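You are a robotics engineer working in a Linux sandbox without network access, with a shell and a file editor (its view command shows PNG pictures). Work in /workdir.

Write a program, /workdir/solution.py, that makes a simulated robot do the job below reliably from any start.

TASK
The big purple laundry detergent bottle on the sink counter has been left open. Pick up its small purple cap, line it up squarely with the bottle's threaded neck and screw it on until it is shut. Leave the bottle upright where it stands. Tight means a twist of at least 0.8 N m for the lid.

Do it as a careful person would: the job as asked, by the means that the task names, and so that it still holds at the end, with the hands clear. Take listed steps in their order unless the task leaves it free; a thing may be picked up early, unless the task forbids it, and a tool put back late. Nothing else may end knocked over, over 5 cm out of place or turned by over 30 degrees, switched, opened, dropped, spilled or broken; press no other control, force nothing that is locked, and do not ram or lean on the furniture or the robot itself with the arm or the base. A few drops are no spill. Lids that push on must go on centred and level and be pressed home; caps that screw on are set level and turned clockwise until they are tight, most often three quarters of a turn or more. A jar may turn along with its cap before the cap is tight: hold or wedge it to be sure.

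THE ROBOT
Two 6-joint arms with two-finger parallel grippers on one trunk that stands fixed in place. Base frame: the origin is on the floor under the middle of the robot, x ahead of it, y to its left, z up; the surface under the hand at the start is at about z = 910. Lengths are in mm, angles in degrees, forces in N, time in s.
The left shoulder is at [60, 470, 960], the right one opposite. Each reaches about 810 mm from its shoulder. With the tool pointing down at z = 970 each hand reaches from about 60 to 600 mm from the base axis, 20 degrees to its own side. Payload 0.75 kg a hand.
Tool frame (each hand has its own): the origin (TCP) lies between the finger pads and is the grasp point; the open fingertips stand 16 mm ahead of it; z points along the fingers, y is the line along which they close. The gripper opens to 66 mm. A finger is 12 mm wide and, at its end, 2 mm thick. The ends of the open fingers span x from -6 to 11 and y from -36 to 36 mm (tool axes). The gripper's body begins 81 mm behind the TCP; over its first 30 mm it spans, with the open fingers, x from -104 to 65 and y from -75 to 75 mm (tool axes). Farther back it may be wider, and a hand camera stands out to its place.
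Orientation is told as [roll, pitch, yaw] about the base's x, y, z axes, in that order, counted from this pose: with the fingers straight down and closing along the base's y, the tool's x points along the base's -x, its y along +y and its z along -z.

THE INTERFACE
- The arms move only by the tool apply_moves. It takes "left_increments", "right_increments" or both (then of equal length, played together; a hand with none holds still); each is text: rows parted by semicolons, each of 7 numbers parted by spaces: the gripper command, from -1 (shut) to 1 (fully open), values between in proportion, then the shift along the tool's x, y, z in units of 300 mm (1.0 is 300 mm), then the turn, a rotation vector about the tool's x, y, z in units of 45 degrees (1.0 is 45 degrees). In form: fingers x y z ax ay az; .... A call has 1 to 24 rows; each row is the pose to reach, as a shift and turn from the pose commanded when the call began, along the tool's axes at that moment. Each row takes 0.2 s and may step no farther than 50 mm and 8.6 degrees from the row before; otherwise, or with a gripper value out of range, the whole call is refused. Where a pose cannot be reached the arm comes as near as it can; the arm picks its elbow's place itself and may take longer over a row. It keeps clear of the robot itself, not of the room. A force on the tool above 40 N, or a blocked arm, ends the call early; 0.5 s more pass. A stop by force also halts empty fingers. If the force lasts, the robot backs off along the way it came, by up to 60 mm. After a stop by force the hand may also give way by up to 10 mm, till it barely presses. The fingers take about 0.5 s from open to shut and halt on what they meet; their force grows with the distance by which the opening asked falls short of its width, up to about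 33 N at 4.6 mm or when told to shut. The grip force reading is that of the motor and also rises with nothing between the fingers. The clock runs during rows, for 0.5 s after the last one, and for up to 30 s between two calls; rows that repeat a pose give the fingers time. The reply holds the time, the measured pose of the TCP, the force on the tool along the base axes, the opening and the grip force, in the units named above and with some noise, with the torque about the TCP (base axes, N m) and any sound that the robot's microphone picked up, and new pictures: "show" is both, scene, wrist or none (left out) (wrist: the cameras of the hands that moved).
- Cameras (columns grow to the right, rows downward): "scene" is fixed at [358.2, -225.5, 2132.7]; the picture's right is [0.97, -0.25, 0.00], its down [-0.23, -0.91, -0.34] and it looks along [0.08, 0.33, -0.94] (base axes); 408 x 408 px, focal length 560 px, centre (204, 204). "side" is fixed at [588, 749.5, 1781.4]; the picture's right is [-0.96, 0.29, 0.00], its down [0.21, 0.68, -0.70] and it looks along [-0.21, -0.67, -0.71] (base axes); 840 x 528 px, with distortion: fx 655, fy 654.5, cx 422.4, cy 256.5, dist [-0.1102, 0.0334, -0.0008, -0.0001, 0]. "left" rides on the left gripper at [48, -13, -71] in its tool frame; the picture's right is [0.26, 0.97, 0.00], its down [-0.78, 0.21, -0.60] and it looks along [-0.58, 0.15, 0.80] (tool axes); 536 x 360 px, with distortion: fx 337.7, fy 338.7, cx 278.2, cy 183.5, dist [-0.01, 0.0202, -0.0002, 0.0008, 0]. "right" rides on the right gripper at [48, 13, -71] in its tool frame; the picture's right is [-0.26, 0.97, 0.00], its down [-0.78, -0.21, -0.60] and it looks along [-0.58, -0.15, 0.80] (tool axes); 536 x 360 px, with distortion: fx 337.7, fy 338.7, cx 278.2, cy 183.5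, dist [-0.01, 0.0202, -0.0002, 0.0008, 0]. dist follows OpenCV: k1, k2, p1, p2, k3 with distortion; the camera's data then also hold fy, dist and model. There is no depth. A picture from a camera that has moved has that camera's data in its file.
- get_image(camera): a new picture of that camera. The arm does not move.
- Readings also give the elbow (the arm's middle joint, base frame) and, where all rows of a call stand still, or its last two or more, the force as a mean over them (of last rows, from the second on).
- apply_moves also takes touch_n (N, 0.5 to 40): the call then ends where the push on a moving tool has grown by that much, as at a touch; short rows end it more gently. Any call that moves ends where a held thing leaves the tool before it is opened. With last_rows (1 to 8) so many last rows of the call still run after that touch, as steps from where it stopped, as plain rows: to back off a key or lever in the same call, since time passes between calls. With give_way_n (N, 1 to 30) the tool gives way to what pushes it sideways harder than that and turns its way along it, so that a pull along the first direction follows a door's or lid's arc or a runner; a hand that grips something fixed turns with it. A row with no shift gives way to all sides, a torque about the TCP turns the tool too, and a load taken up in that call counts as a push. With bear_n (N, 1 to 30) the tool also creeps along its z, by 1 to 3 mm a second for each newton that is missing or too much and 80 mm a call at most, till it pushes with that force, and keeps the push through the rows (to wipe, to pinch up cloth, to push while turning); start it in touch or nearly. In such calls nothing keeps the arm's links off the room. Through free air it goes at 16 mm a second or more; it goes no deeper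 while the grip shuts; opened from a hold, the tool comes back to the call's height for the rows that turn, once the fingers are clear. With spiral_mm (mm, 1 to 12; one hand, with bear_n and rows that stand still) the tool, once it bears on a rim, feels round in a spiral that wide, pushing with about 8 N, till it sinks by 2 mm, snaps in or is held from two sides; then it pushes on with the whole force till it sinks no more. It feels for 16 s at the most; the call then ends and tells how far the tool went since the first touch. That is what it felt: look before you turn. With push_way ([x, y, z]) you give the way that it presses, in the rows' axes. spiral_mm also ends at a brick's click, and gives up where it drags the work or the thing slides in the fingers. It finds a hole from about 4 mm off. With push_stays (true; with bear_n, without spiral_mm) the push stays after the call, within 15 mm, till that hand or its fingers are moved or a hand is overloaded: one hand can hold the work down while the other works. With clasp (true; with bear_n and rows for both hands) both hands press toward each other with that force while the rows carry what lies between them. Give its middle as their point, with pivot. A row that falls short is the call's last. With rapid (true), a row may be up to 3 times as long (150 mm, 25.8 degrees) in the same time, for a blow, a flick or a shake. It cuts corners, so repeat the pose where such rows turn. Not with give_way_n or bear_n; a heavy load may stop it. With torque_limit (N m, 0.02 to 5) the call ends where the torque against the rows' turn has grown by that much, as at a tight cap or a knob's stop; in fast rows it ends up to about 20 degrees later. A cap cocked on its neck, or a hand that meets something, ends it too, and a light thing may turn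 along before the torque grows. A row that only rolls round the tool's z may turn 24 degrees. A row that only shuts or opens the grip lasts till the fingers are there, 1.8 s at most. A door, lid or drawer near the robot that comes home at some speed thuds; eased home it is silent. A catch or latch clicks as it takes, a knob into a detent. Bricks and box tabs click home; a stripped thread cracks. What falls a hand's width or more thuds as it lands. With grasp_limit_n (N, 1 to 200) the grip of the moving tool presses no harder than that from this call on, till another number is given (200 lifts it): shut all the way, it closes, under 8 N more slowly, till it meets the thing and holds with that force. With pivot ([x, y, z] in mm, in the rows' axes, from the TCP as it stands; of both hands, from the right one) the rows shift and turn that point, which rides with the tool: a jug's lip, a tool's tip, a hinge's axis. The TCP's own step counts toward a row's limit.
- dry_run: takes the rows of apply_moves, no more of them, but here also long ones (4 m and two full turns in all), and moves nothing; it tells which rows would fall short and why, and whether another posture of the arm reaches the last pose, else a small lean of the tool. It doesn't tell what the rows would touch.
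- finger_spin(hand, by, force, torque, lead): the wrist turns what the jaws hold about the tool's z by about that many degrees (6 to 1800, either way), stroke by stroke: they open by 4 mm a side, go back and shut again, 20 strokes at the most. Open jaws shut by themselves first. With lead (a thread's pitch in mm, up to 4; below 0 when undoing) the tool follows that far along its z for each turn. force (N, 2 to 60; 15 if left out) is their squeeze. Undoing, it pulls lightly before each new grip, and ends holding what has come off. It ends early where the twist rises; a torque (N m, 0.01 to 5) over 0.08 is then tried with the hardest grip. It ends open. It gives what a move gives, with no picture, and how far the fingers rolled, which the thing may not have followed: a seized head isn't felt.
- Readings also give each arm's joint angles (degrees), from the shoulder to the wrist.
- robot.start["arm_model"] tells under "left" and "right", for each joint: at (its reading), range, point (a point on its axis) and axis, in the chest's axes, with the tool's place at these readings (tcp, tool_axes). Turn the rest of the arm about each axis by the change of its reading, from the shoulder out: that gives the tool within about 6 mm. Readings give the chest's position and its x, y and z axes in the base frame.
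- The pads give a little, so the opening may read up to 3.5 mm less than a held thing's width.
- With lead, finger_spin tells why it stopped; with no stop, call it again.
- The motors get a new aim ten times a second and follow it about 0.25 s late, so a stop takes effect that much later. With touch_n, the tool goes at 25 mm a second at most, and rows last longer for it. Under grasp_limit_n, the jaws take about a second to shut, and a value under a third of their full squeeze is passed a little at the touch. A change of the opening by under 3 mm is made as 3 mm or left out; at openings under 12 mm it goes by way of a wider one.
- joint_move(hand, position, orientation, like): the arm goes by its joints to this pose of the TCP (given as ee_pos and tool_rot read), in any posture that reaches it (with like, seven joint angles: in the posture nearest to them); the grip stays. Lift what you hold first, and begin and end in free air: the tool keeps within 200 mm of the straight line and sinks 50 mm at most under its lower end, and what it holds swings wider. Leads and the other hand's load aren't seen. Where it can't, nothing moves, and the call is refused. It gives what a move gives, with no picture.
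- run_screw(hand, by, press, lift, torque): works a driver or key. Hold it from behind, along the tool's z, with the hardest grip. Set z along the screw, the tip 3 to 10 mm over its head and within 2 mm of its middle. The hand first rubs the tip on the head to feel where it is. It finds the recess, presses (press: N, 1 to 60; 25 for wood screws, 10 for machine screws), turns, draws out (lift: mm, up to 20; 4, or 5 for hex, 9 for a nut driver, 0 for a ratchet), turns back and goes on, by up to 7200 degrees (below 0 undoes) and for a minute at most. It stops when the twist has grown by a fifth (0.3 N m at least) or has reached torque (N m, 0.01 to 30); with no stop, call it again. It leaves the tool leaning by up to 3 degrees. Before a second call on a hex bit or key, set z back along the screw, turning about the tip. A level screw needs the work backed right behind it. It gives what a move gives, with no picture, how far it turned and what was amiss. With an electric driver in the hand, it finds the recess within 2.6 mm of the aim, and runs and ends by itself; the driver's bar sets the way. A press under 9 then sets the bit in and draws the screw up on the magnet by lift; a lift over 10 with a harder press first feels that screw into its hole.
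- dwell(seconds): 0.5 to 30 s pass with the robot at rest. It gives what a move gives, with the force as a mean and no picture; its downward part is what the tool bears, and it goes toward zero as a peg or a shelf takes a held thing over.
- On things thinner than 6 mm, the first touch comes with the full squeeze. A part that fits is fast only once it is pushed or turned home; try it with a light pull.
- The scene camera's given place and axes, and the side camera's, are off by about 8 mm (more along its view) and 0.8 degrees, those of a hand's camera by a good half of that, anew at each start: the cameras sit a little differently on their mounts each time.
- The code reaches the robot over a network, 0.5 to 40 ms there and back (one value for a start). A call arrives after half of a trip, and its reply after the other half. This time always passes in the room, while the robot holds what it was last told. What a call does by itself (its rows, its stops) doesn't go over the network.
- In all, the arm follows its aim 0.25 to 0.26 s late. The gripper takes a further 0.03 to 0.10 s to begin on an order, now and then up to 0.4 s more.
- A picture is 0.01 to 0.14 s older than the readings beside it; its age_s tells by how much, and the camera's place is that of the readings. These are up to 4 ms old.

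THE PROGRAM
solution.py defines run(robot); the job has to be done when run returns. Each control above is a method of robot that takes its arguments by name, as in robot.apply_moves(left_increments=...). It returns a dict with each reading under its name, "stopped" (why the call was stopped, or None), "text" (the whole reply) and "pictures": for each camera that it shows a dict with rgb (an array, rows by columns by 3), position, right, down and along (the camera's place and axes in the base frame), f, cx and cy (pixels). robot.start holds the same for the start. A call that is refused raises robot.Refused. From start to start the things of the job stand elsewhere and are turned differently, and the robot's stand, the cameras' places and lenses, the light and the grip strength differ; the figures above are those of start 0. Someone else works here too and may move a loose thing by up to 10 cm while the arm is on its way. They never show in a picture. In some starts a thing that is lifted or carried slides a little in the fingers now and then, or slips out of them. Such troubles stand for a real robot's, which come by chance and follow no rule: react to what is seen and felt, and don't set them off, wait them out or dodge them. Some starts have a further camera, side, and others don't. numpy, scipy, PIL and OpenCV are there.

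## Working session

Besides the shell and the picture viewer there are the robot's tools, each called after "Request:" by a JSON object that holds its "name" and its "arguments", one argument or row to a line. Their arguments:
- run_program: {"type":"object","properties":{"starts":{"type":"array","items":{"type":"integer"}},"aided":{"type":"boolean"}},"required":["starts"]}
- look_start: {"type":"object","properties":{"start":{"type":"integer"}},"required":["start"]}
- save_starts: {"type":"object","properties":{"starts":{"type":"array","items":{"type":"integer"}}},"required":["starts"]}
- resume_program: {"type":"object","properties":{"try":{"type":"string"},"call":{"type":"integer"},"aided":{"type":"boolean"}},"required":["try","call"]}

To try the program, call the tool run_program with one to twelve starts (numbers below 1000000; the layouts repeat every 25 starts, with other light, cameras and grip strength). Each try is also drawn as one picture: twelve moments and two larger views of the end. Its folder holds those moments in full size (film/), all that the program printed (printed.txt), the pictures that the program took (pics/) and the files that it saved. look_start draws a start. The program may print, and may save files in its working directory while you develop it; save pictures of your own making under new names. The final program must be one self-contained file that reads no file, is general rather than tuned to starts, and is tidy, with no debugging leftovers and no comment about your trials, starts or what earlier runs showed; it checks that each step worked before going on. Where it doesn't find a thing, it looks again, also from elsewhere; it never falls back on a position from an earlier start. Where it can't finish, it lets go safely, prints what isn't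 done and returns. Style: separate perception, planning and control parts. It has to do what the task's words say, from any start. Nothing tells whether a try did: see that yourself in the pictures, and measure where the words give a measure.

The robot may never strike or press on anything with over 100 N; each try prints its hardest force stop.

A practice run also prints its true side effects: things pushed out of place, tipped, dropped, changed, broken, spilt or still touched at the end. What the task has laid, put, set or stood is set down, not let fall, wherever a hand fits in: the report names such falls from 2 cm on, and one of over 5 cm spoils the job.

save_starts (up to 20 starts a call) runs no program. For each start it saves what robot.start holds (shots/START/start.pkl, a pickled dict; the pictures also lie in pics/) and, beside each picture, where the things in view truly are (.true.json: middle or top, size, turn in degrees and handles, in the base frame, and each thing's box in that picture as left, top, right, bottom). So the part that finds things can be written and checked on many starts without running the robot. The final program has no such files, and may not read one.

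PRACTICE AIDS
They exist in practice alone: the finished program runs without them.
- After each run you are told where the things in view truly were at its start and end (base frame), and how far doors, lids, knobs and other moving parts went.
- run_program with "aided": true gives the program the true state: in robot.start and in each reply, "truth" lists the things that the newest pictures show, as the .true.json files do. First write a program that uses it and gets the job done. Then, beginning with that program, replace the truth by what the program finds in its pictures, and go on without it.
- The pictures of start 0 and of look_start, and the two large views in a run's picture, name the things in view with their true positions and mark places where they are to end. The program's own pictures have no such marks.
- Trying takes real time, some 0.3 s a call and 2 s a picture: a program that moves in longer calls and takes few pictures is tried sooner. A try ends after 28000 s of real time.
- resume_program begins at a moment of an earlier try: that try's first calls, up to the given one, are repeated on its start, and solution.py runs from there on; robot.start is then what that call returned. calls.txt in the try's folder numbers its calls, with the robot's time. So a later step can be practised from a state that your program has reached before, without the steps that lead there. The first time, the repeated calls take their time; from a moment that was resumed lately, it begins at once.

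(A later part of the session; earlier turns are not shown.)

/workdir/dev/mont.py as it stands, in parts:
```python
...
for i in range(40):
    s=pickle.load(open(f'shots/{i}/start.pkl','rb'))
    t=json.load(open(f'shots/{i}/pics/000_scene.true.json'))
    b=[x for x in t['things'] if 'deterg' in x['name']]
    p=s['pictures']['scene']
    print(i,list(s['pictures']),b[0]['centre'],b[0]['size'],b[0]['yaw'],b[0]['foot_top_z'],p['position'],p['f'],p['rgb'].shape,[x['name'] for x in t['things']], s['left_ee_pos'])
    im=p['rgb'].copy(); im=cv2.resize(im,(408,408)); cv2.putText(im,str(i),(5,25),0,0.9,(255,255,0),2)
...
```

View /workdir/dev/m0.png

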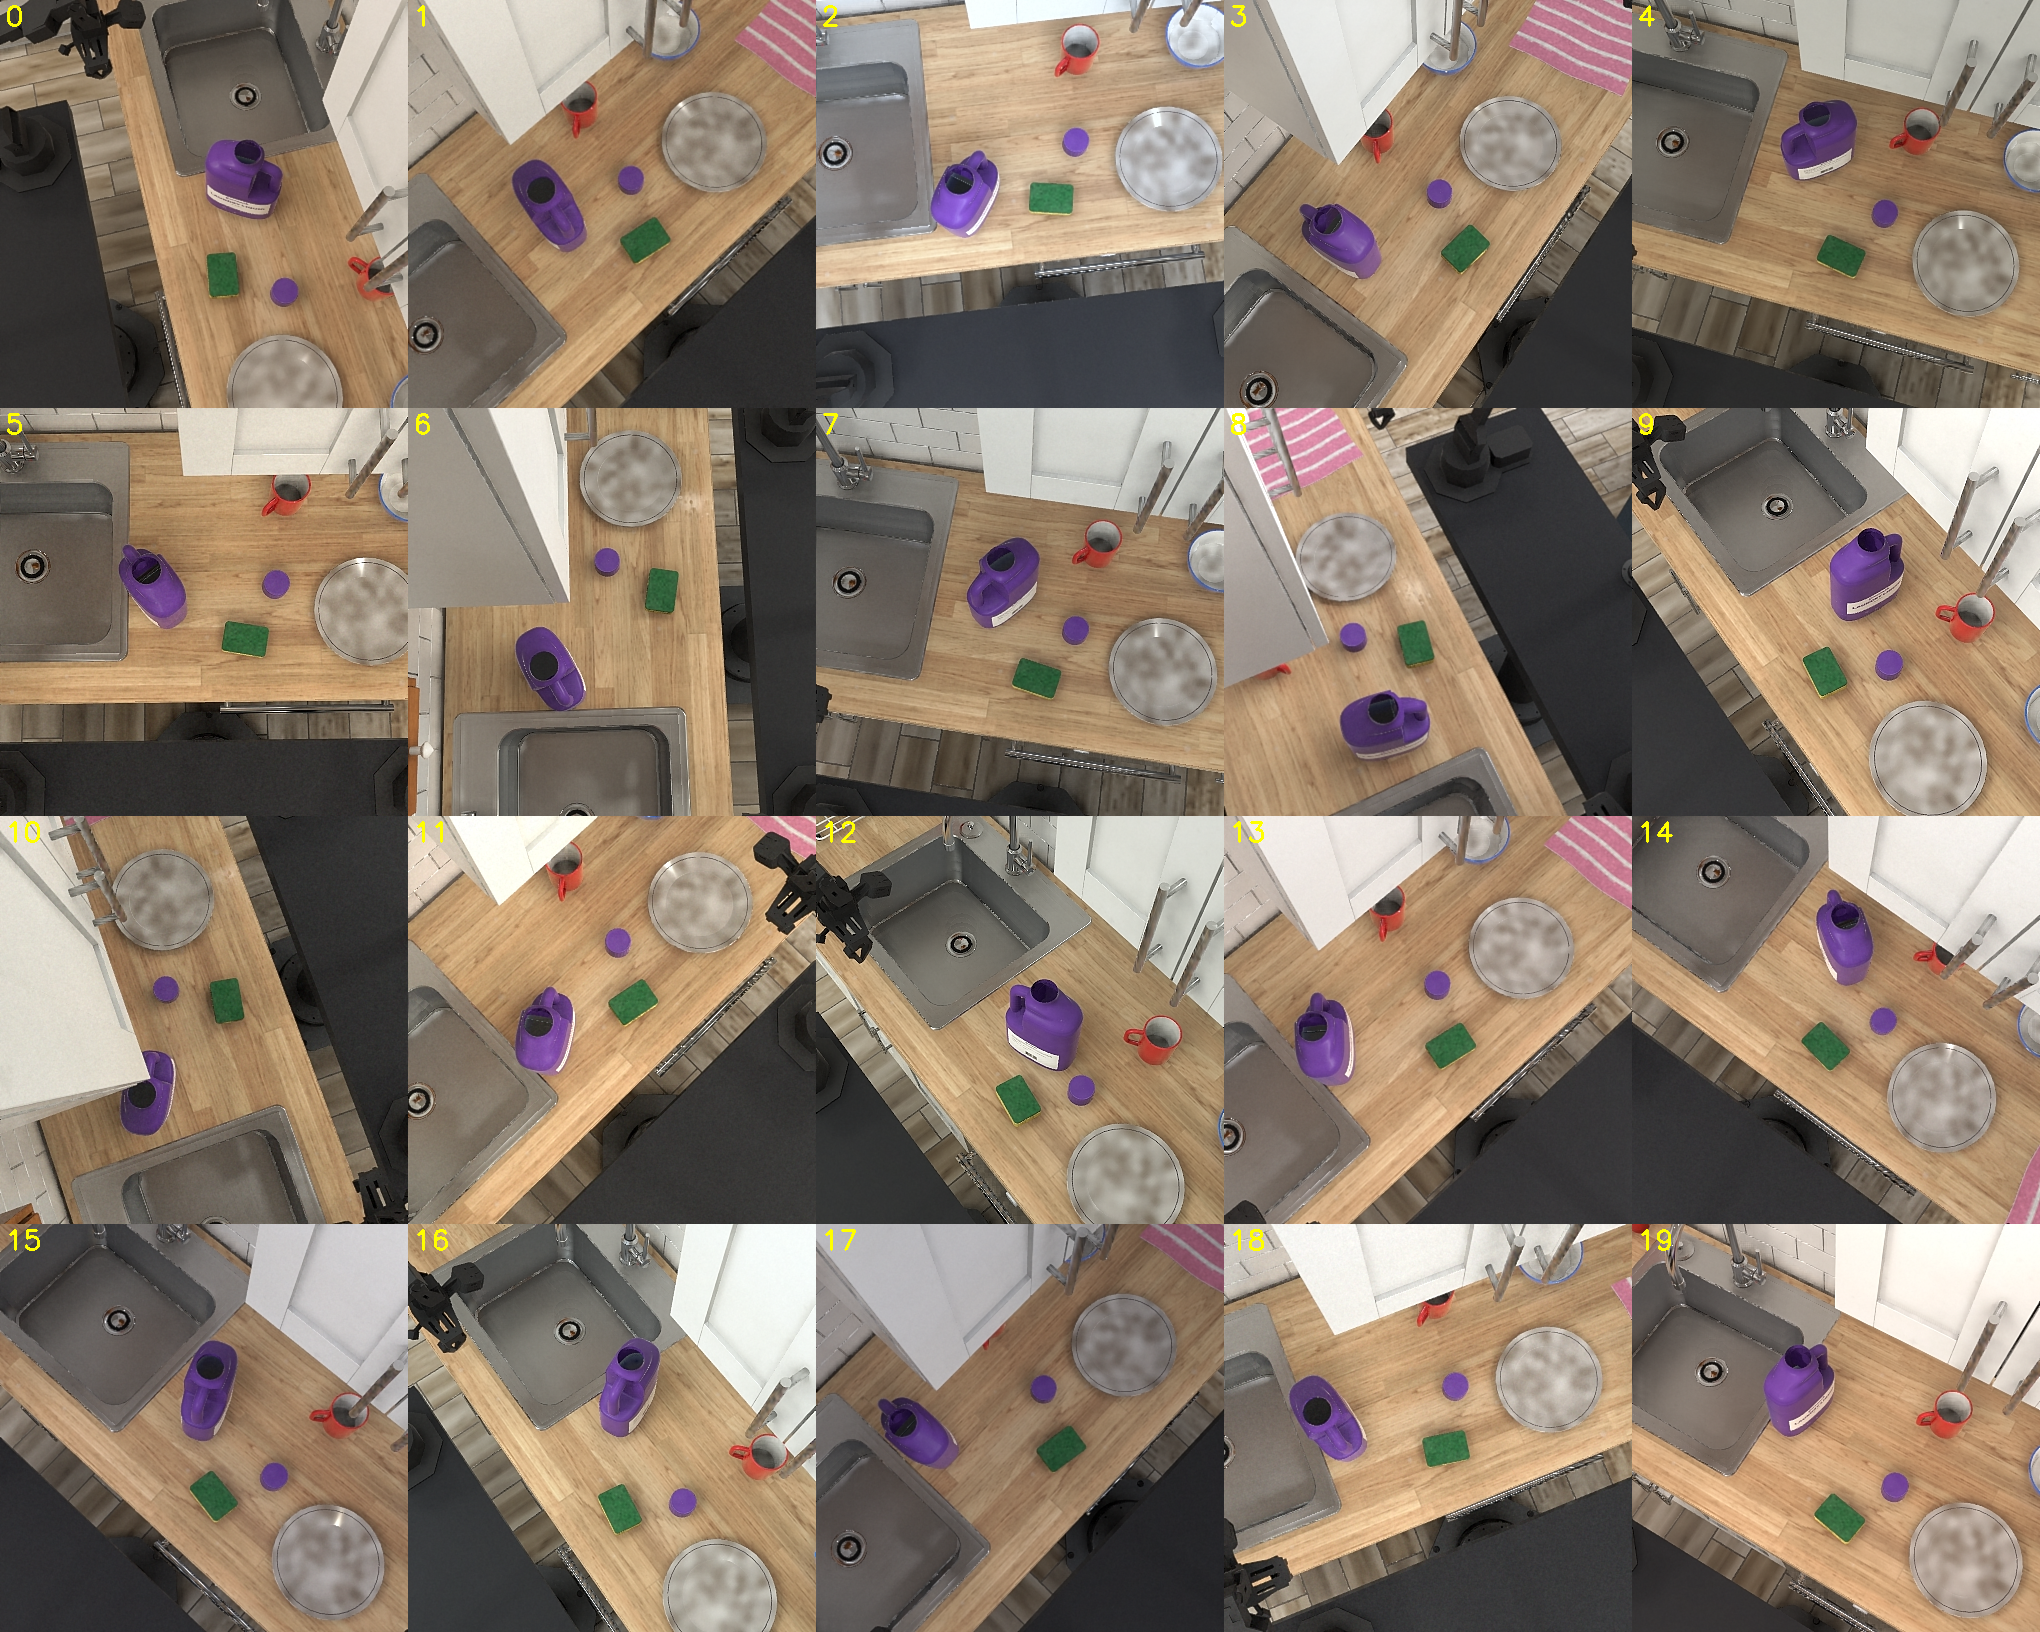

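View /workdir/dev/m1.png

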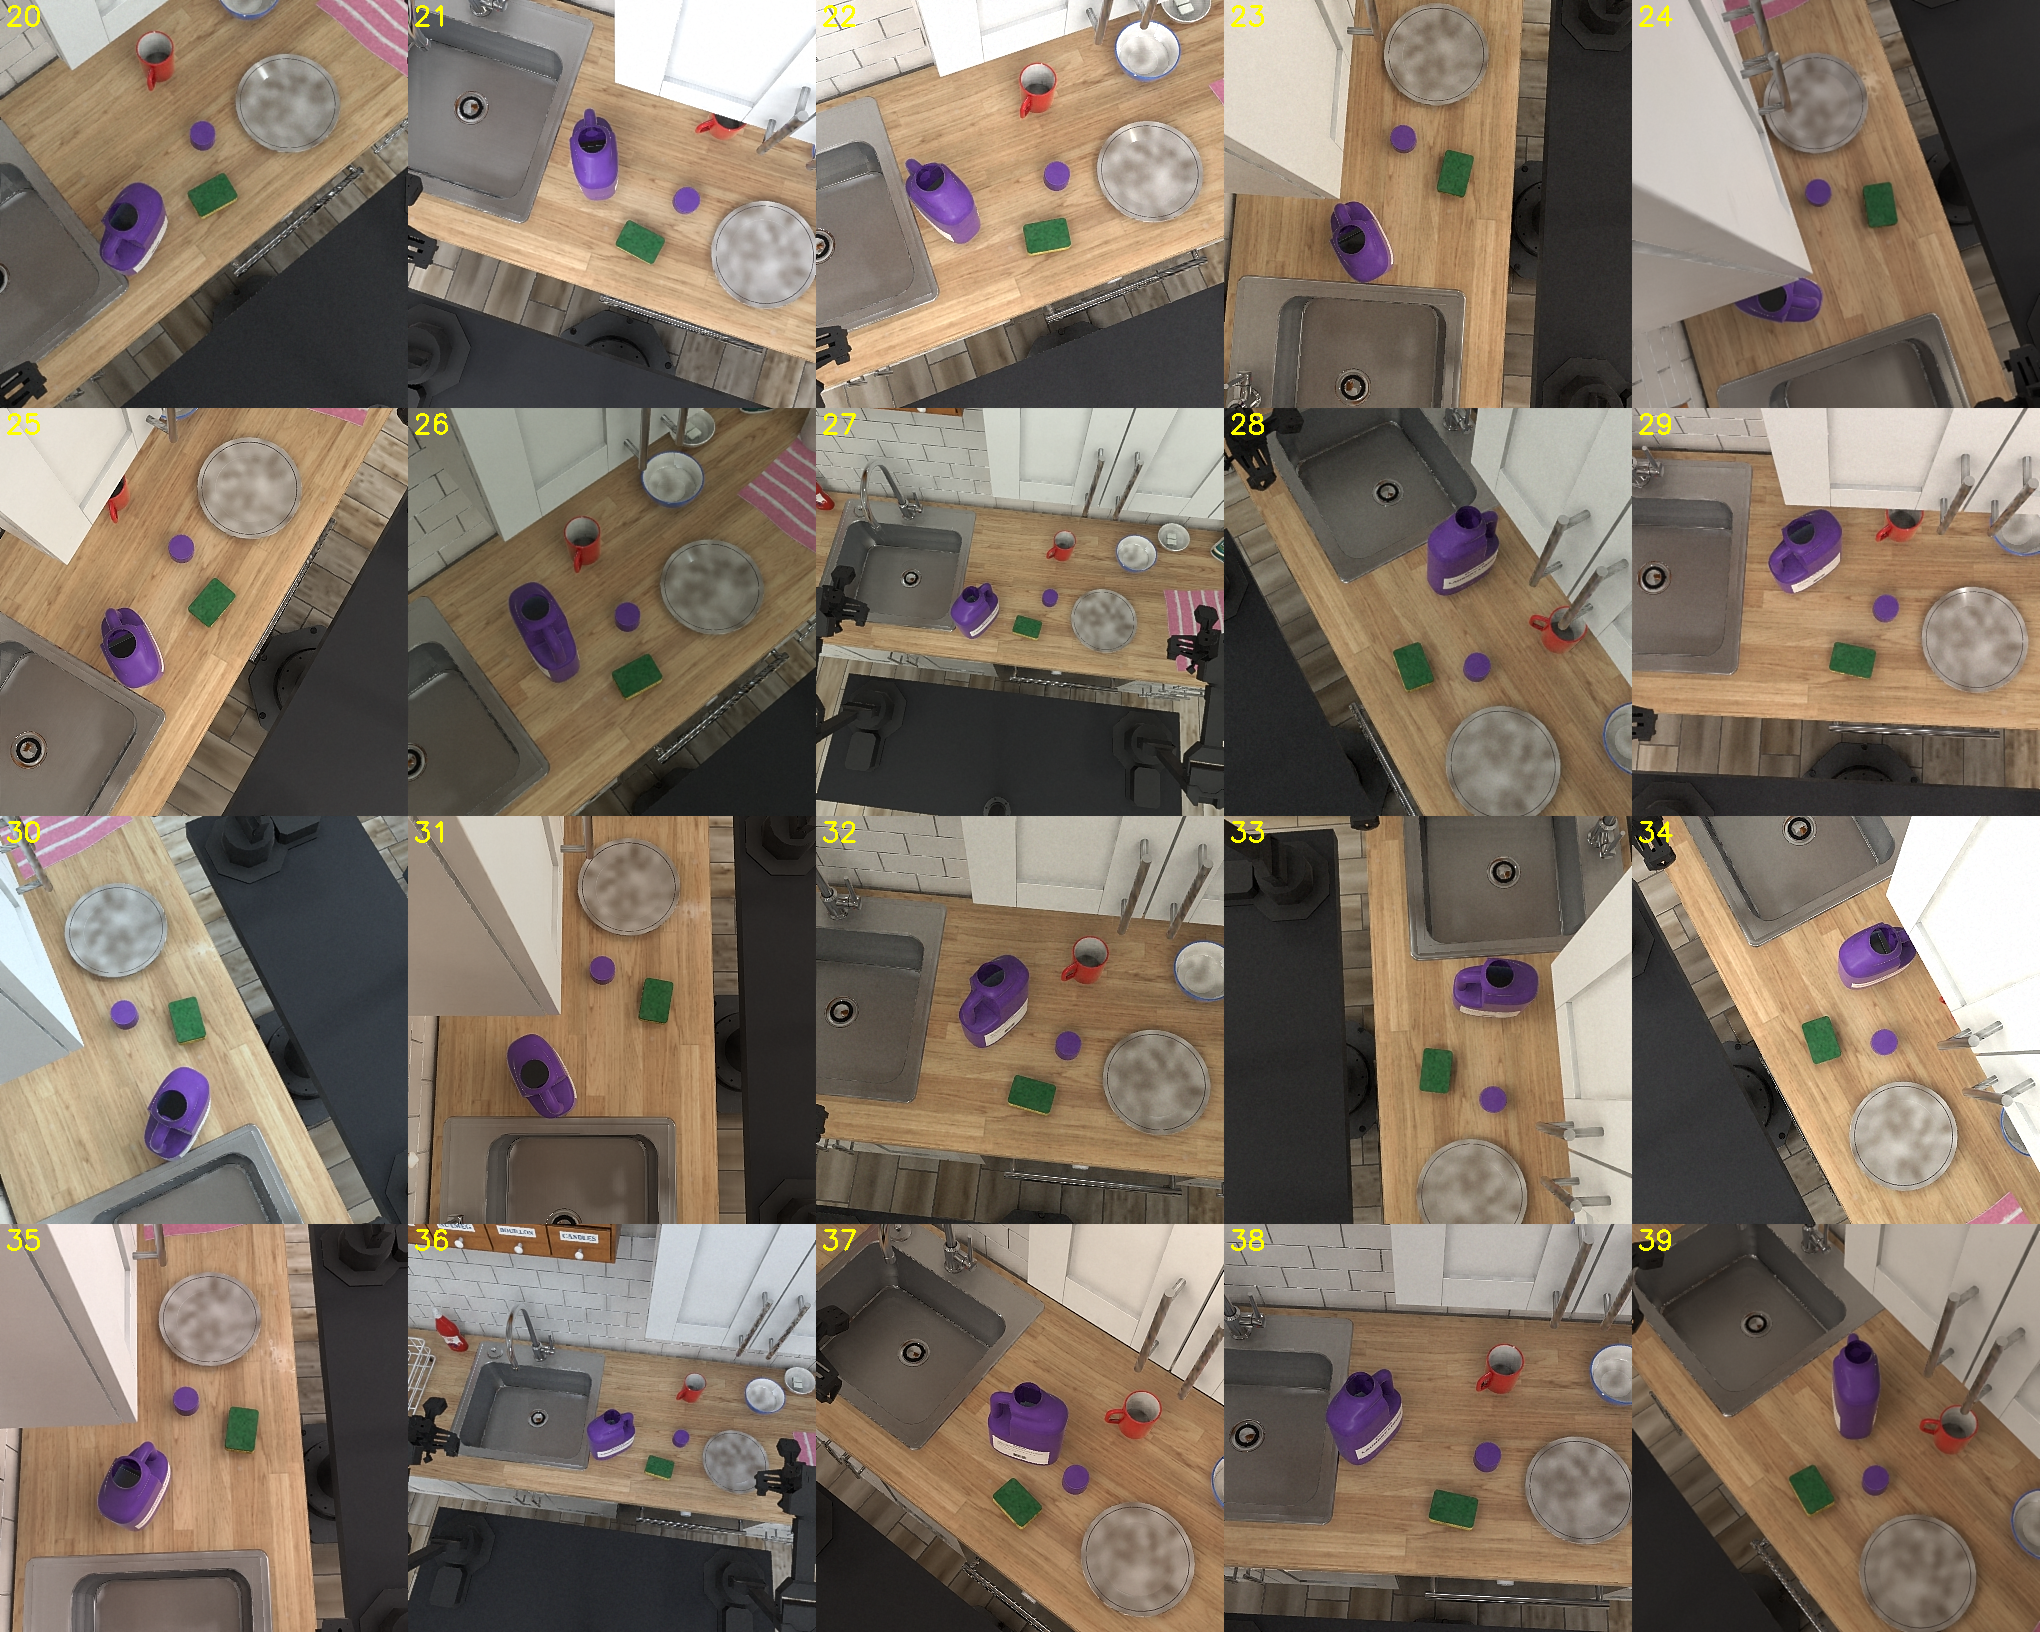

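```bash
cd /workdir; for i in 5 11 15; do cat shots/$i/pics/000_scene.true.json; echo; done; grep -l '"lid"' shots/*/pics/*.true.json | wc -l; python3 - <<'E'
import json,glob
for i in range(25):
    seen={}
    for f in glob.glob(f'/workdir/shots/{i}/pics/*.true.json'):
        for t in json.load(open(f))['things']:
            seen[t['name']]=t
    print(i,{k:v.get('centre',v.get('top')) for k,v in seen.items() if k in('lid','sponge')})
E
```

```text
{"time_s": 0.0, "things": [{"name": "laundry detergent", "centre": [502.0, 111.0, 1052.0], "size": [165.0, 92.0, 283.0], "yaw": 37.0, "tilt": 1, "foot_top_z": [909.0, 1195.0], "handles": [[555.0, 152.0, 1074.0]], "box": [119, 136, 188, 221]}, {"name": "dinner plate", "centre": [460.0, -350.0, 920.0], "size": [240.0, 240.0, 20.0], "yaw": 90.0, "tilt": 0, "foot_top_z": [910.0, 930.0], "box": [314, 149, 408, 258]}, {"name": "dish cloth", "centre": [480.0, -740.0, 911.0], "corners": [[309.0, -615.0, 911.0], [361.0, -914.0, 911.0], [659.0, -867.0, 911.0], [610.0, -571.0, 911.0]], "top_z": 915.0, "own_corners": [[659.0, -867.0, 911.0], [610.0, -571.0, 911.0], [309.0, -615.0, 911.0], [361.0, -914.0, 911.0]], "lies_open": 1.0}, {"name": "tap spout", "centre": [739.0, 445.0, 1182.0], "handles": [[627.0, 445.0, 1146.0]], "moves": "turns", "axis": [0.0, 0.0, 1.0], "pivot": [817.0, 445.0, 1002.0], "now": 0.0, "shut_open": [0.0, 60.0], "box": [0, 31, 5, 43]}, {"name": "lid", "centre": [520.0, -150.0, 930.0], "size": [58.0, 58.0, 40.0], "yaw": 90.0, "tilt": 0, "foot_top_z": [910.0, 950.0], "box": [262, 162, 290, 191]}]}
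{"time_s": 0.0, "things": [{"name": "laundry detergent", "centre": [469.0, 0.0, 1051.0], "size": [165.0, 92.0, 283.0], "yaw": -56.0, "tilt": 0, "foot_top_z": [910.0, 1193.0], "handles": [[507.0, -55.0, 1073.0]], "box": [107, 171, 168, 260]}, {"name": "dinner plate", "centre": [460.0, -450.0, 920.0], "size": [240.0, 240.0, 20.0], "yaw": 90.0, "tilt": 0, "foot_top_z": [910.0, 930.0], "box": [239, 36, 345, 137]}, {"name": "lid", "centre": [520.0, -250.0, 930.0], "size": [58.0, 58.0, 40.0], "yaw": 90.0, "tilt": 0, "foot_top_z": [910.0, 950.0], "box": [197, 112, 223, 142]}, {"name": "sponge", "centre": [400.0, -180.0, 926.0], "corners": [[363.0, -219.0, 939.0], [422.0, -229.0, 913.0], [437.0, -141.0, 913.0], [378.0, -131.0, 927.0]], "top_z": 942.0, "box": [200, 163, 250, 211]}, {"name": "dishwasher program dial", "centre": [280.0, -310.0, 777.0], "handles": [[277.0, -310.0, 777.0]], "moves": "turns", "axis": [1.0, 0.0, 0.0], "pivot": [291.0, -310.0, 777.0], "now": 0.0, "shut_open": [0.0, 240.0]}]}
{"time_s": 0.0, "things": [{"name": "laundry detergent", "centre": [546.0, 68.0, 1051.0], "size": [165.0, 92.0, 283.0], "yaw": -158.0, "tilt": 0, "foot_top_z": [910.0, 1193.0], "handles": [[484.0, 43.0, 1073.0]], "box": [181, 116, 238, 217]}, {"name": "dinner plate", "centre": [460.0, -350.0, 920.0], "size": [240.0, 240.0, 20.0], "yaw": 90.0, "tilt": 0, "foot_top_z": [910.0, 930.0], "box": [272, 280, 385, 396]}, {"name": "dish cloth", "centre": [480.0, -740.0, 911.0], "corners": [[309.0, -615.0, 911.0], [361.0, -914.0, 911.0], [659.0, -867.0, 911.0], [610.0, -571.0, 911.0]], "top_z": 915.0, "own_corners": [[659.0, -867.0, 911.0], [610.0, -571.0, 911.0], [309.0, -615.0, 911.0], [361.0, -914.0, 911.0]], "lies_open": 1.0}, {"name": "tap spout", "centre": [739.0, 445.0, 1182.0], "handles":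 [[627.0, 445.0, 1146.0]], "moves": "turns", "axis": [0.0, 0.0, 1.0], "pivot": [817.0, 445.0, 1002.0], "now": 0.0, "shut_open": [0.0, 60.0], "box": [92, 0, 106, 15]}, {"name": "lid", "centre": [520.0, -150.0, 930.0], "size": [58.0, 58.0, 40.0], "yaw": 90.0, "tilt": 0, "foot_top_z": [910.0, 950.0], "box": [260, 239, 288, 267]}]}
20
0 {}
1 {}
2 {}
3 {}
4 {}
5 {'lid': [520.0, -150.0, 930.0]}
6 {}
7 {}
8 {}
9 {}
10 {}
11 {'lid': [520.0, -250.0, 930.0], 'sponge': [400.0, -180.0, 926.0]}
12 {}
13 {}
14 {}
15 {'lid': [520.0, -150.0, 930.0]}
16 {}
17 {}
18 {}
19 {}
20 {}
21 {}
22 {}
23 {}
24 {}
```

```bash
cd /workdir; cat > dev/mont2.py <<'E'
import pickle,json,numpy as np,cv2
ims=[]
for i in range(12):
    s=pickle.load(open(f'shots/{i}/start.pkl','rb'))
    p=s['pictures']['side']
    print(i,p['position'],p['along'],p['f'],p['rgb'].shape)
    im=p['rgb'].copy(); im=cv2.resize(im,(630,396),interpolation=cv2.INTER_AREA); cv2.putText(im,str(i),(5,25),0,0.9,(255,255,0),2)
    ims.append(im)
m=np.vstack([np.hstack(ims[r*3:r*3+3]) for r in range(4)])
cv2.imwrite(f'dev/m0.png',m[:,:,::-1])
E
python3 dev/mont2.py; python3 - <<'E'
import json,glob,math
for i in range(25):
    seen={}
    for f in glob.glob(f'/workdir/shots/{i}/pics/*.true.json'):
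        for t in json.load(open(f))['things']:
            seen[t['name']]=t
    b=seen['laundry detergent']['centre']; p=seen['dinner plate']['centre']; c=[p[0]+60,p[1]+200]
    d=lambda q,s: round(math.hypot(q[0]-60,q[1]-s*470))
    print(i,'bottle',b[:2],seen['laundry detergent']['yaw'],'cap',c,'L: b',d(b,1),'c',d(c,1),' R: b',d(b,-1),'c',d(c,-1))
E
```

```text
0 [ 588.   749.5 1781.4] [-0.2069 -0.6732 -0.71  ] 655.0 (528, 840, 3)
1 [ 280.1  711.9 1814.4] [ 0.1879 -0.7593 -0.623 ] 655.0 (528, 840, 3)
2 [-211.1  775.  2062.3] [ 0.4119 -0.5476 -0.7284] 655.0 (528, 840, 3)
3 [ 286.7  788.8 1718.6] [ 0.2184 -0.8063 -0.5497] 655.0 (528, 840, 3)
4 [ -57.3  594.7 1713.9] [ 0.5782 -0.5323 -0.6183] 546.5 (528, 840, 3)
5 [-362.9  787.5 1855. ] [ 0.5846 -0.6017 -0.5443] 655.0 (528, 840, 3)
6 [ 294.8  809.1 2227.7] [ 0.1476 -0.6258 -0.7659] 655.0 (528, 840, 3)
7 [ 392.4 -606.6 1955.4] [ 0.0764  0.7065 -0.7035] 655.0 (528, 840, 3)
8 [ -16.8  876.1 2044.3] [ 0.3117 -0.6101 -0.7285] 655.0 (528, 840, 3)
9 [ 152.5  761.9 1677.7] [ 0.2871 -0.741  -0.6071] 534.9 (528, 840, 3)
10 [-362.5  757.6 1853.3] [ 0.5981 -0.5894 -0.543 ] 655.0 (528, 840, 3)
11 [ 199.4 -946.4 2056.8] [ 0.1492  0.7125 -0.6856] 655.0 (528, 840, 3)
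0 bottle [541.0, 192.0] -33.0 cap [570.0, -50.0] L: b 556 c 728  R: b 818 c 661
1 bottle [572.0, 76.0] 172.0 cap [520.0, -100.0] L: b 646 c 732  R: b 749 c 590
2 bottle [416.0, 144.0] -33.0 cap [520.0, -100.0] L: b 483 c 732  R: b 710 c 590
3 bottle [614.0, 172.0] 2.0 cap [520.0, -50.0] L: b 629 c 694  R: b 848 c 623
4 bottle [667.0, 181.0] 128.0 cap [570.0, 0.0] L: b 672 c 694  R: b 890 c 694
5 bottle [502.0, 111.0] 37.0 cap [520.0, -150.0] L: b 569 c 772  R: b 730 c 560
6 bottle [637.0, 147.0] 117.0 cap [520.0, -100.0] L: b 661 c 732  R: b 845 c 590
7 bottle [624.0, 170.0] 139.0 cap [570.0, 0.0] L: b 639 c 694  R: b 853 c 694
8 bottle [530.0, 129.0] 172.0 cap [520.0, -100.0] L: b 581 c 732  R: b 761 c 590
9 bottle [586.0, 117.0] -5.0 cap [520.0, -50.0] L: b 633 c 694  R: b 788 c 623
10 bottle [620.0, 150.0] -118.0 cap [520.0, -50.0] L: b 645 c 694  R: b 835 c 623
11 bottle [469.0, 0.0] -56.0 cap [520.0, -250.0] L: b 623 c 854  R: b 623 c 510
12 bottle [528.0, 143.0] 109.0 cap [520.0, 0.0] L: b 571 c 658  R: b 771 c 658
13 bottle [568.0, 209.0] -37.0 cap [520.0, -50.0] L: b 571 c 694  R: b 848 c 623
14 bottle [601.0, 119.0] 56.0 cap [520.0, -50.0] L: b 645 c 694  R: b 800 c 623
15 bottle [546.0, 68.0] -158.0 cap [520.0, -150.0] L: b 631 c 772  R: b 725 c 560
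16 bottle [564.0, 210.0] -156.0 cap [520.0, -50.0] L: b 567 c 694  R: b 846 c 623
17 bottle [637.0, 208.0] 2.0 cap [520.0, -50.0] L: b 634 c 694  R: b 890 c 623
18 bottle [535.0, 273.0] -169.0 cap [520.0, 0.0] L: b 514 c 658  R: b 882 c 658
19 bottle [587.0, 225.0] -13.0 cap [520.0, -50.0] L: b 581 c 694  R: b 872 c 623
20 bottle [430.0, 152.0] 111.0 cap [520.0, -100.0] L: b 488 c 732  R: b 724 c 590
21 bottle [589.0, 217.0] 25.0 cap [570.0, 0.0] L: b 586 c 694  R: b 867 c 694
22 bottle [532.0, 204.0] 26.0 cap [520.0, -50.0] L: b 542 c 694  R: b 823 c 623
23 bottle [587.0, 133.0] -59.0 cap [520.0, -100.0] L: b 626 c 732  R: b 801 c 590
24 bottle [660.0, 189.0] 149.0 cap [520.0, 0.0] L: b 663 c 658  R: b 891 c 658
```

View /workdir/dev/m0.png

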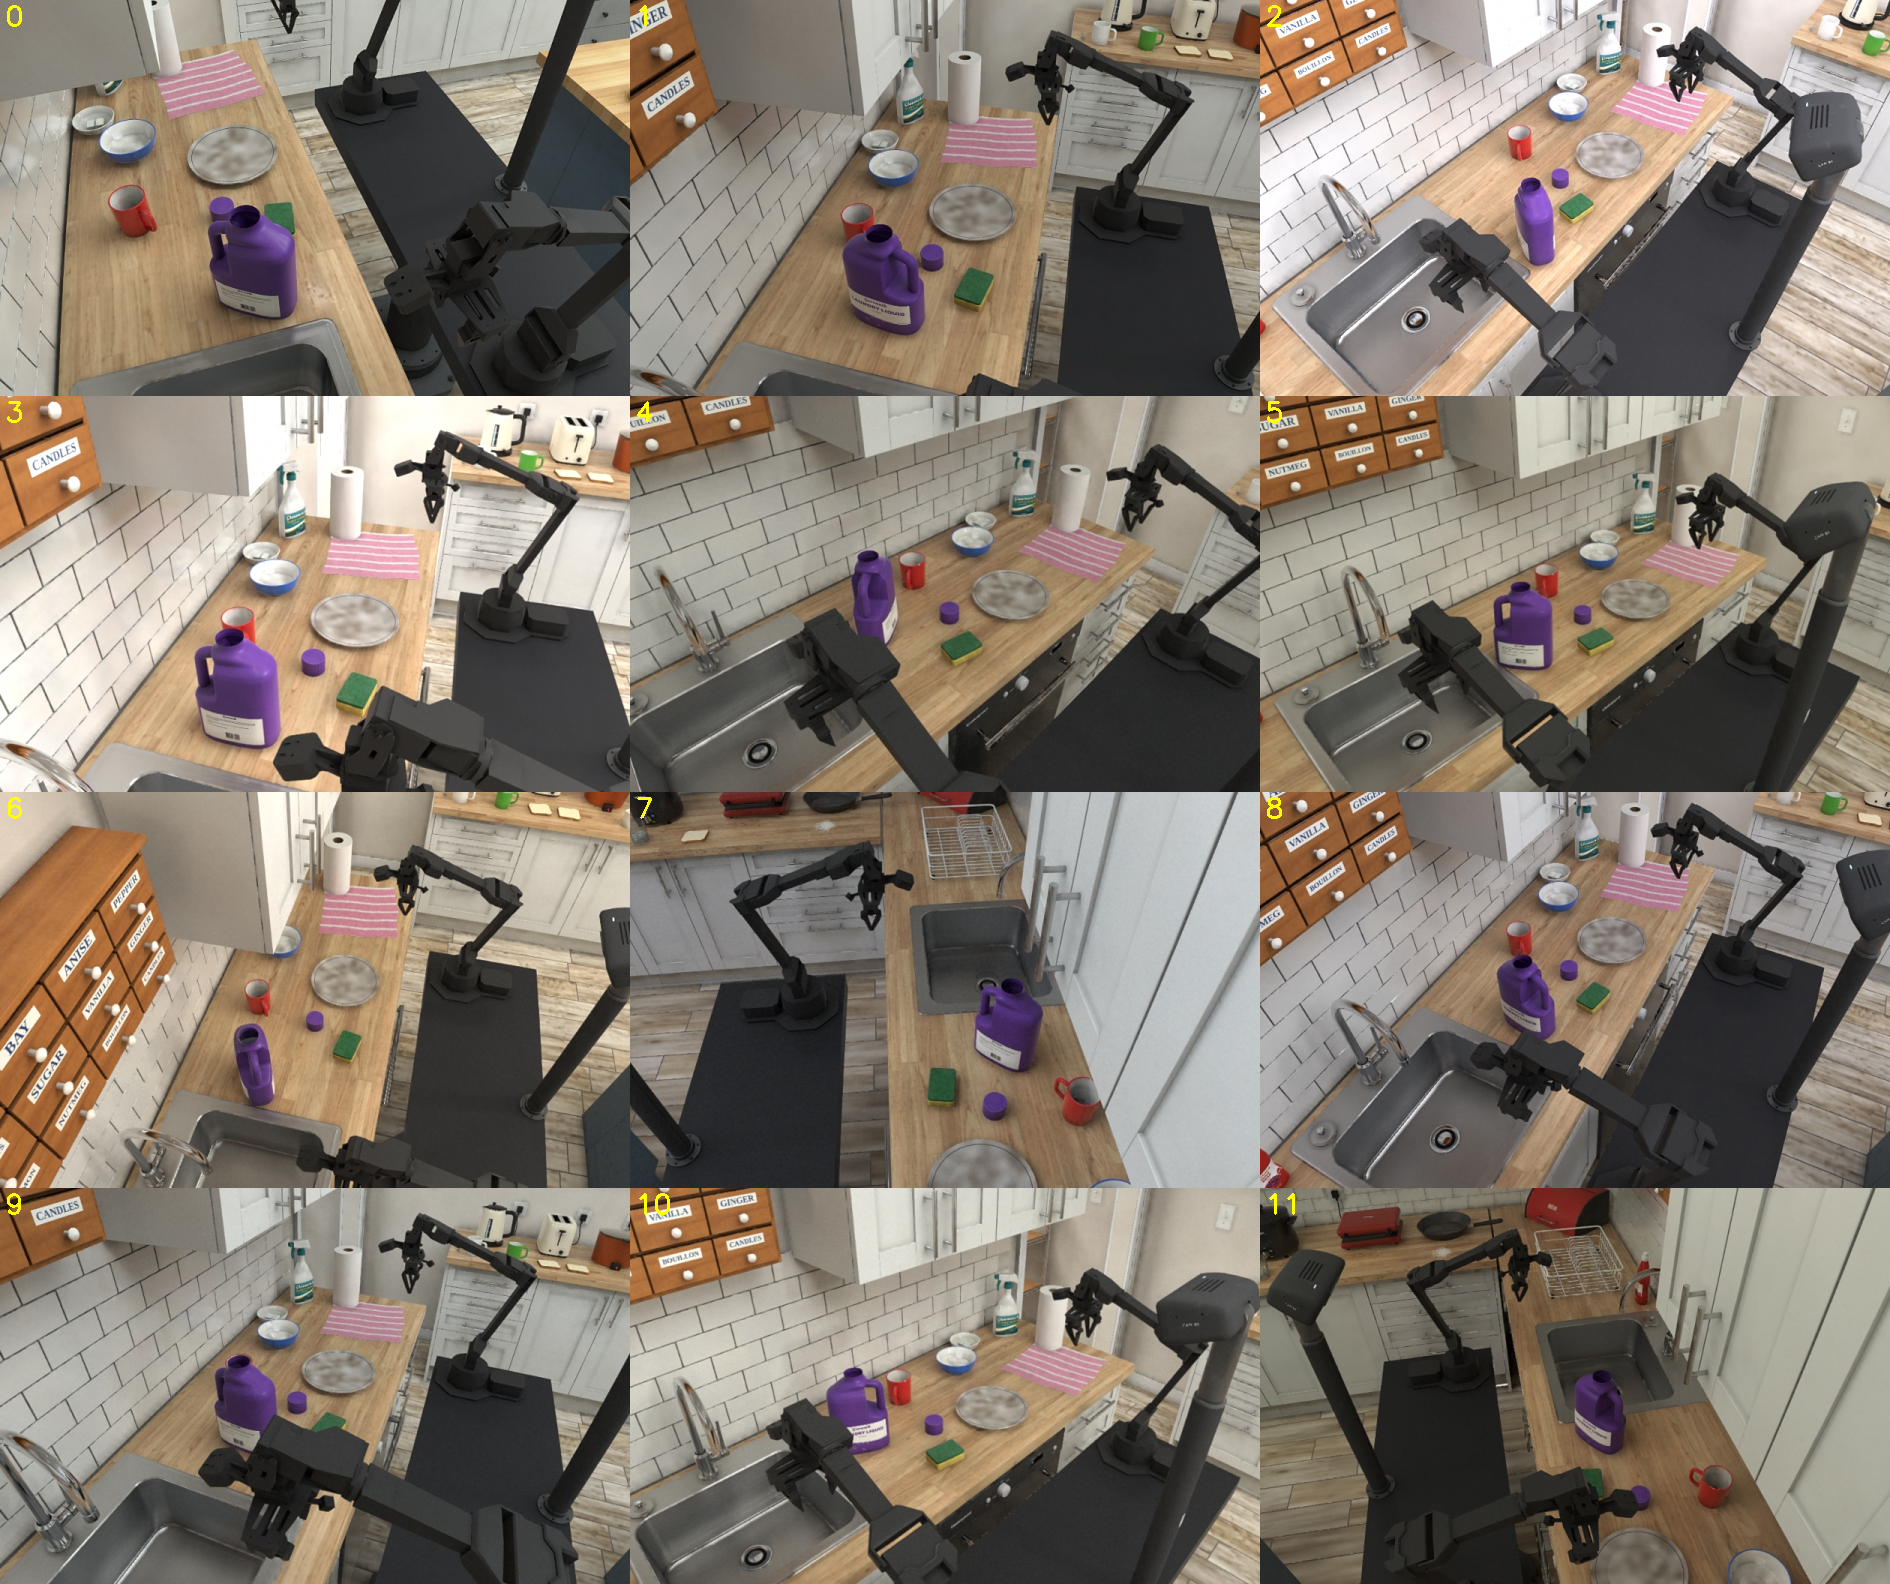

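```bash
cd /workdir; cat > dev/lib.py <<'E'
import numpy as np, pickle, json
from scipy.spatial.transform import Rotation as Rot
R0=np.diag([-1.,1,-1])
def rpy2R(r): return Rot.from_euler('xyz',r,degrees=True).as_matrix()@R0
def R2rpy(R): return Rot.from_matrix(R@R0).as_euler('xyz',degrees=True)
def slant(yaw,alpha,roll=0):
    return Rot.from_euler('z',yaw,degrees=True).as_matrix()@Rot.from_euler('y',-(90-alpha),degrees=True).as_matrix()@R0@Rot.from_euler('z',roll,degrees=True).as_matrix()
def ypr(R):
    z=R[:,2]; yaw=np.degrees(np.arctan2(-R[0,1],R[1,1])); al=np.degrees(np.arcsin(-z[2])); ro=np.degrees(np.arcsin(R[2,1]))
    return np.round([yaw,al,ro],1)
class Arm:
    def __init__(s,rb,hand,log):
        s.rb=rb;s.h=hand;s.log=log; s.last=rb.start
        s.p=np.array(rb.start[hand+'_ee_pos']);s.R=rpy2R(rb.start[hand+'_tool_rot']);s.g=1.
    def meas(s,r=None):
        r=r or s.last
        return np.array(r[s.h+'_ee_pos']),rpy2R(r[s.h+'_tool_rot'])
    def send(s,poses,tag='',**kw):
        rows=[]
        for p,R,g in poses:
            d=s.R.T@(p-s.p)/300; w=Rot.from_matrix(s.R.T@R).as_rotvec(degrees=True)/45
            rows.append(' '.join('%.5f'%v for v in [g,*d,*w]))
        r=s.rb.apply_moves(**{s.h+'_increments':'; '.join(rows)},**kw)
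        s.p,s.R,s.g=poses[-1]; s.note(r,tag)
        return r
    def note(s,r,tag=''):
        s.last=r; s.log.append(r); p,R=s.meas(); h=s.h
        print('#%d %s t=%.1f %s p=%s ypr=%s e=%s er=%s F=%s T=%s gap=%.1f gf=%.1f q=%s stop=%s'%(len(s.log),tag,r['t'],h[0],p,ypr(R),np.round(p-s.p,1),np.round(Rot.from_matrix(R@s.R.T).as_rotvec(degrees=True),1),r[h+'_force'],r[h+'_torque'],r[h+'_finger_gap'],r[h+'_grip_force'],np.round(r[h+'_joint angles']).astype(int)[[0,1,3,4,5,6]],r['stopped']))
    def go(s,p,R=None,g=None,step=30,dstep=6,hold=1,tag='',**kw):
        p=np.array(p,float);R=s.R if R is None else R;g=s.g if g is None else g
        w=Rot.from_matrix(s.R.T@R).as_rotvec()
        n=int(max(1,np.ceil(np.linalg.norm(p-s.p)/step),np.ceil(np.degrees(np.linalg.norm(w))/dstep)))
        poses=[(s.p+(p-s.p)*k/n,s.R@Rot.from_rotvec(w*k/n).as_matrix(),g) for k in range(1,n+1)]+[(p,R,g)]*hold
        while poses:
            k2=dict(kw)
            if len(poses)>24:k2.pop('show',None)
            r=s.send(poses[:24],tag,**k2);poses=poses[24:]
            if r['stopped']:break
        return r
def things(r,names=('lid','laundry detergent')):
    return {t['name']:t for t in r.get('truth',[]) if t['name'] in names}
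def pt(r):
    for k,t in things(r).items(): print('    ',k,t['centre'],'yaw',t['yaw'],'tilt',t['tilt'],t['foot_top_z'],{a:b for a,b in t.items() if a not in('name','centre','yaw','tilt','foot_top_z','size','box','handles')})
E
cat > solution.py <<'E'
import sys,os
sys.path.insert(0,'/workdir/dev')
from lib import *
def run(robot):
    print(os.getcwd(), [x for x in dir(robot) if not x.startswith('_')])
    print(robot.start['truth'])
    log=[];L=Arm(robot,'left',log)
    b=np.array(things(robot.start)['laundry detergent']['centre']); n=np.array([b[0],b[1],1193.])
    yaw=np.degrees(np.arctan2(b[1]-470,b[0]-60))
    R=slant(yaw,35)
    u=np.array([np.cos(np.radians(yaw)),np.sin(np.radians(yaw)),0])
    r=L.go([300,420,1250],slant(yaw,60))
    r=L.go(n-u*200+[0,0,0],R,show='both'); print(r['text']); print(r['truth'])
    r=L.go(n-u*120+[0,0,30],R,show='wrist');pt(r)
    r=L.go(n-u*60+[0,0,50],R,show='wrist');pt(r)
    r=L.go(n+[0,0,50],R,show='both');pt(r)
    for dy in(30,-30):
        r=L.go(n+[0,0,50],slant(yaw+dy,35),show='both');pt(r)
    r=robot.get_image(camera='side');print(r['text'])
    print(robot.dry_run(left_increments='1 0 0 1 0 0 0'))
    pickle.dump(log,open('log.pkl','wb'))
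E
```

```text
(no output)
```

Request:
{"name": "run_program", "arguments": {
  "starts": [0],
  "aided": true
}}

```text
start 0: the program ran to its end; ended at 13 s after 9 calls; force stops 0; side effects: none; picture: runs/003_start0/film.png
truly, at the start (base frame, mm): laundry detergent middle [541.0, 192.0, 1051.0], turned -33.0 degrees; dish cloth middle [530.0, -640.0, 911.0], its own corners [[709.0, -767.0, 911.0], [660.0, -471.0, 911.0], [359.0, -515.0, 911.0], [411.0, -814.0, 911.0]], 100% lying open; dinner plate middle [510.0, -250.0, 920.0], turned 90.0 degrees
truly, at the end (base frame, mm): laundry detergent middle [541.0, 192.0, 1051.0], turned -33.0 degrees; sponge middle [450.0, 20.0, 926.0]; dish cloth middle [530.0, -640.0, 911.0], its own corners [[709.0, -767.0, 911.0], [660.0, -471.0, 911.0], [359.0, -515.0, 911.0], [411.0, -814.0, 911.0]], 100% lying open; dinner plate middle [510.0, -250.0, 920.0], turned 90.0 degrees; lid middle [570.0, -50.0, 930.0], turned 90.0 degrees; candles drawer middle [846.0, 315.0, 1500.0], slid to 0.0 (shut 0.0, open 95.0); tap spout middle [789.0, 545.0, 1182.0], turned to 0.0 degrees (shut 0.0, open 60.0)
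truly, parts that move: candles drawer slides from 0 (shut) to 95 (open) mm: 0 at the start, 0 to 0 on the way, 0 at the end; tap spout turns from 0 (shut) to 60 (open) degrees: 0 at the start, 0 to 0 on the way, 0 at the end
51.0] yaw -33.0 tilt 0 [910.0, 1193.0] {}
     lid [570.0, -50.0, 930.0] yaw 90.0 tilt 0 [910.0, 950.0] {}
#6  t=9.9 l p=[ 539.9  192.  1241.6] ypr=[-0.2 35.   0.3] e=[-1.1  0.  -1.4] er=[ 0.3 -0.  -0.2] F=[-14.6, 15.4, -15.9] T=[-0.21, -0.26, -0.29] gap=66.0 gf=0.1 q=[ 41  18  46 -35  72  38] stop=None
     laundry detergent [541.0, 192.0, 1051.0] yaw -33.0 tilt 0 [910.0, 1193.0] {}
     lid [570.0, -50.0, 930.0] yaw 90.0 tilt 0 [910.0, 950.0] {}
#7  t=12.8 l p=[ 539.6  190.1 1241.6] ypr=[-59.9  35.6   0.2] e=[-1.4 -1.9 -1.4] er=[0.6 0.1 0.2] F=[-20.5, 5.7, -15.1] T=[-0.17, -0.31, 0.28] gap=66.0 gf=0.1 q=[ 19  19  45  34  73 -38] stop=None
     laundry detergent [541.0, 192.0, 1051.0] yaw -33.0 tilt 0 [910.0, 1193.0] {}
     lid [570.0, -50.0, 930.0] yaw 90.0 tilt 0 [910.0, 950.0] {}
taken
{'stopped': None, 'text': 'left hand would fall short: row 1 (row 1: the arm is stretched; short by 151.0 mm and 0.0 degrees; no clear posture reaches the last pose from here)', 'left hand would fall short': 'row 1 (row 1: the arm is stretched; short by 151.0 mm and 0.0 degrees; no clear posture reaches the last pose from here)', 'truth': [{'name': 'laundry detergent', 'centre': [541.0, 192.0, 1051.0], 'size': [165.0, 92.0, 283.0], 'yaw': -33.0, 'tilt': 0, 'foot_top_z': [910.0, 1193.0], 'handles': [[597.0, 155.0, 1073.0]]}, {'name': 'sponge', 'centre': [450.0, 20.0, 926.0], 'corners': [[413.0, -19.0, 939.0], [472.0, -29.0, 913.0], [487.0, 59.0, 913.0], [428.0, 69.0, 927.0]], 'top_z': 942.0}, {'name': 'dish cloth', 'centre': [530.0, -640.0, 911.0], 'corners': [[359.0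, -515.0, 911.0], [411.0, -814.0, 911.0], [709.0, -767.0, 911.0], [660.0, -471.0, 911.0]], 'top_z': 915.0, 'own_corners': [[709.0, -767.0, 911.0], [660.0, -471.0, 911.0], [359.0, -515.0, 911.0], [411.0, -814.0, 911.0]], 'lies_open': 1.0}, {'name': 'dinner plate', 'centre': [510.0, -250.0, 920.0], 'size': [240.0, 240.0, 20.0], 'yaw': 90.0, 'tilt': 0, 'foot_top_z': [910.0, 930.0]}, {'name': 'lid', 'centre': [570.0, -50.0, 930.0], 'size': [58.0, 58.0, 40.0], 'yaw': 90.0, 'tilt': 0, 'foot_top_z': [910.0, 950.0]}, {'name': 'candles drawer', 'centre': [846.0, 315.0, 1500.0], 'handles': [[781.0, 315.0, 1498.0]], 'moves': 'slides', 'axis': [-1.0, 0.0, 0.0], 'now': 0.0, 'shut_open': [0.0, 95.0]}, {'name': 'tap spout', 'centre': [789.0, 545.0, 1182.0], 'handles': [[677.0, 545.0, 1146.0]], 'moves': 'turns', 'axis': [0.0, 0.0, 1.0], 'pivot': [867.0, 545.0, 1002.0], 'now': 0.0, 'shut_open': [0.0, 60.0]}], 'pictures': {}}
```

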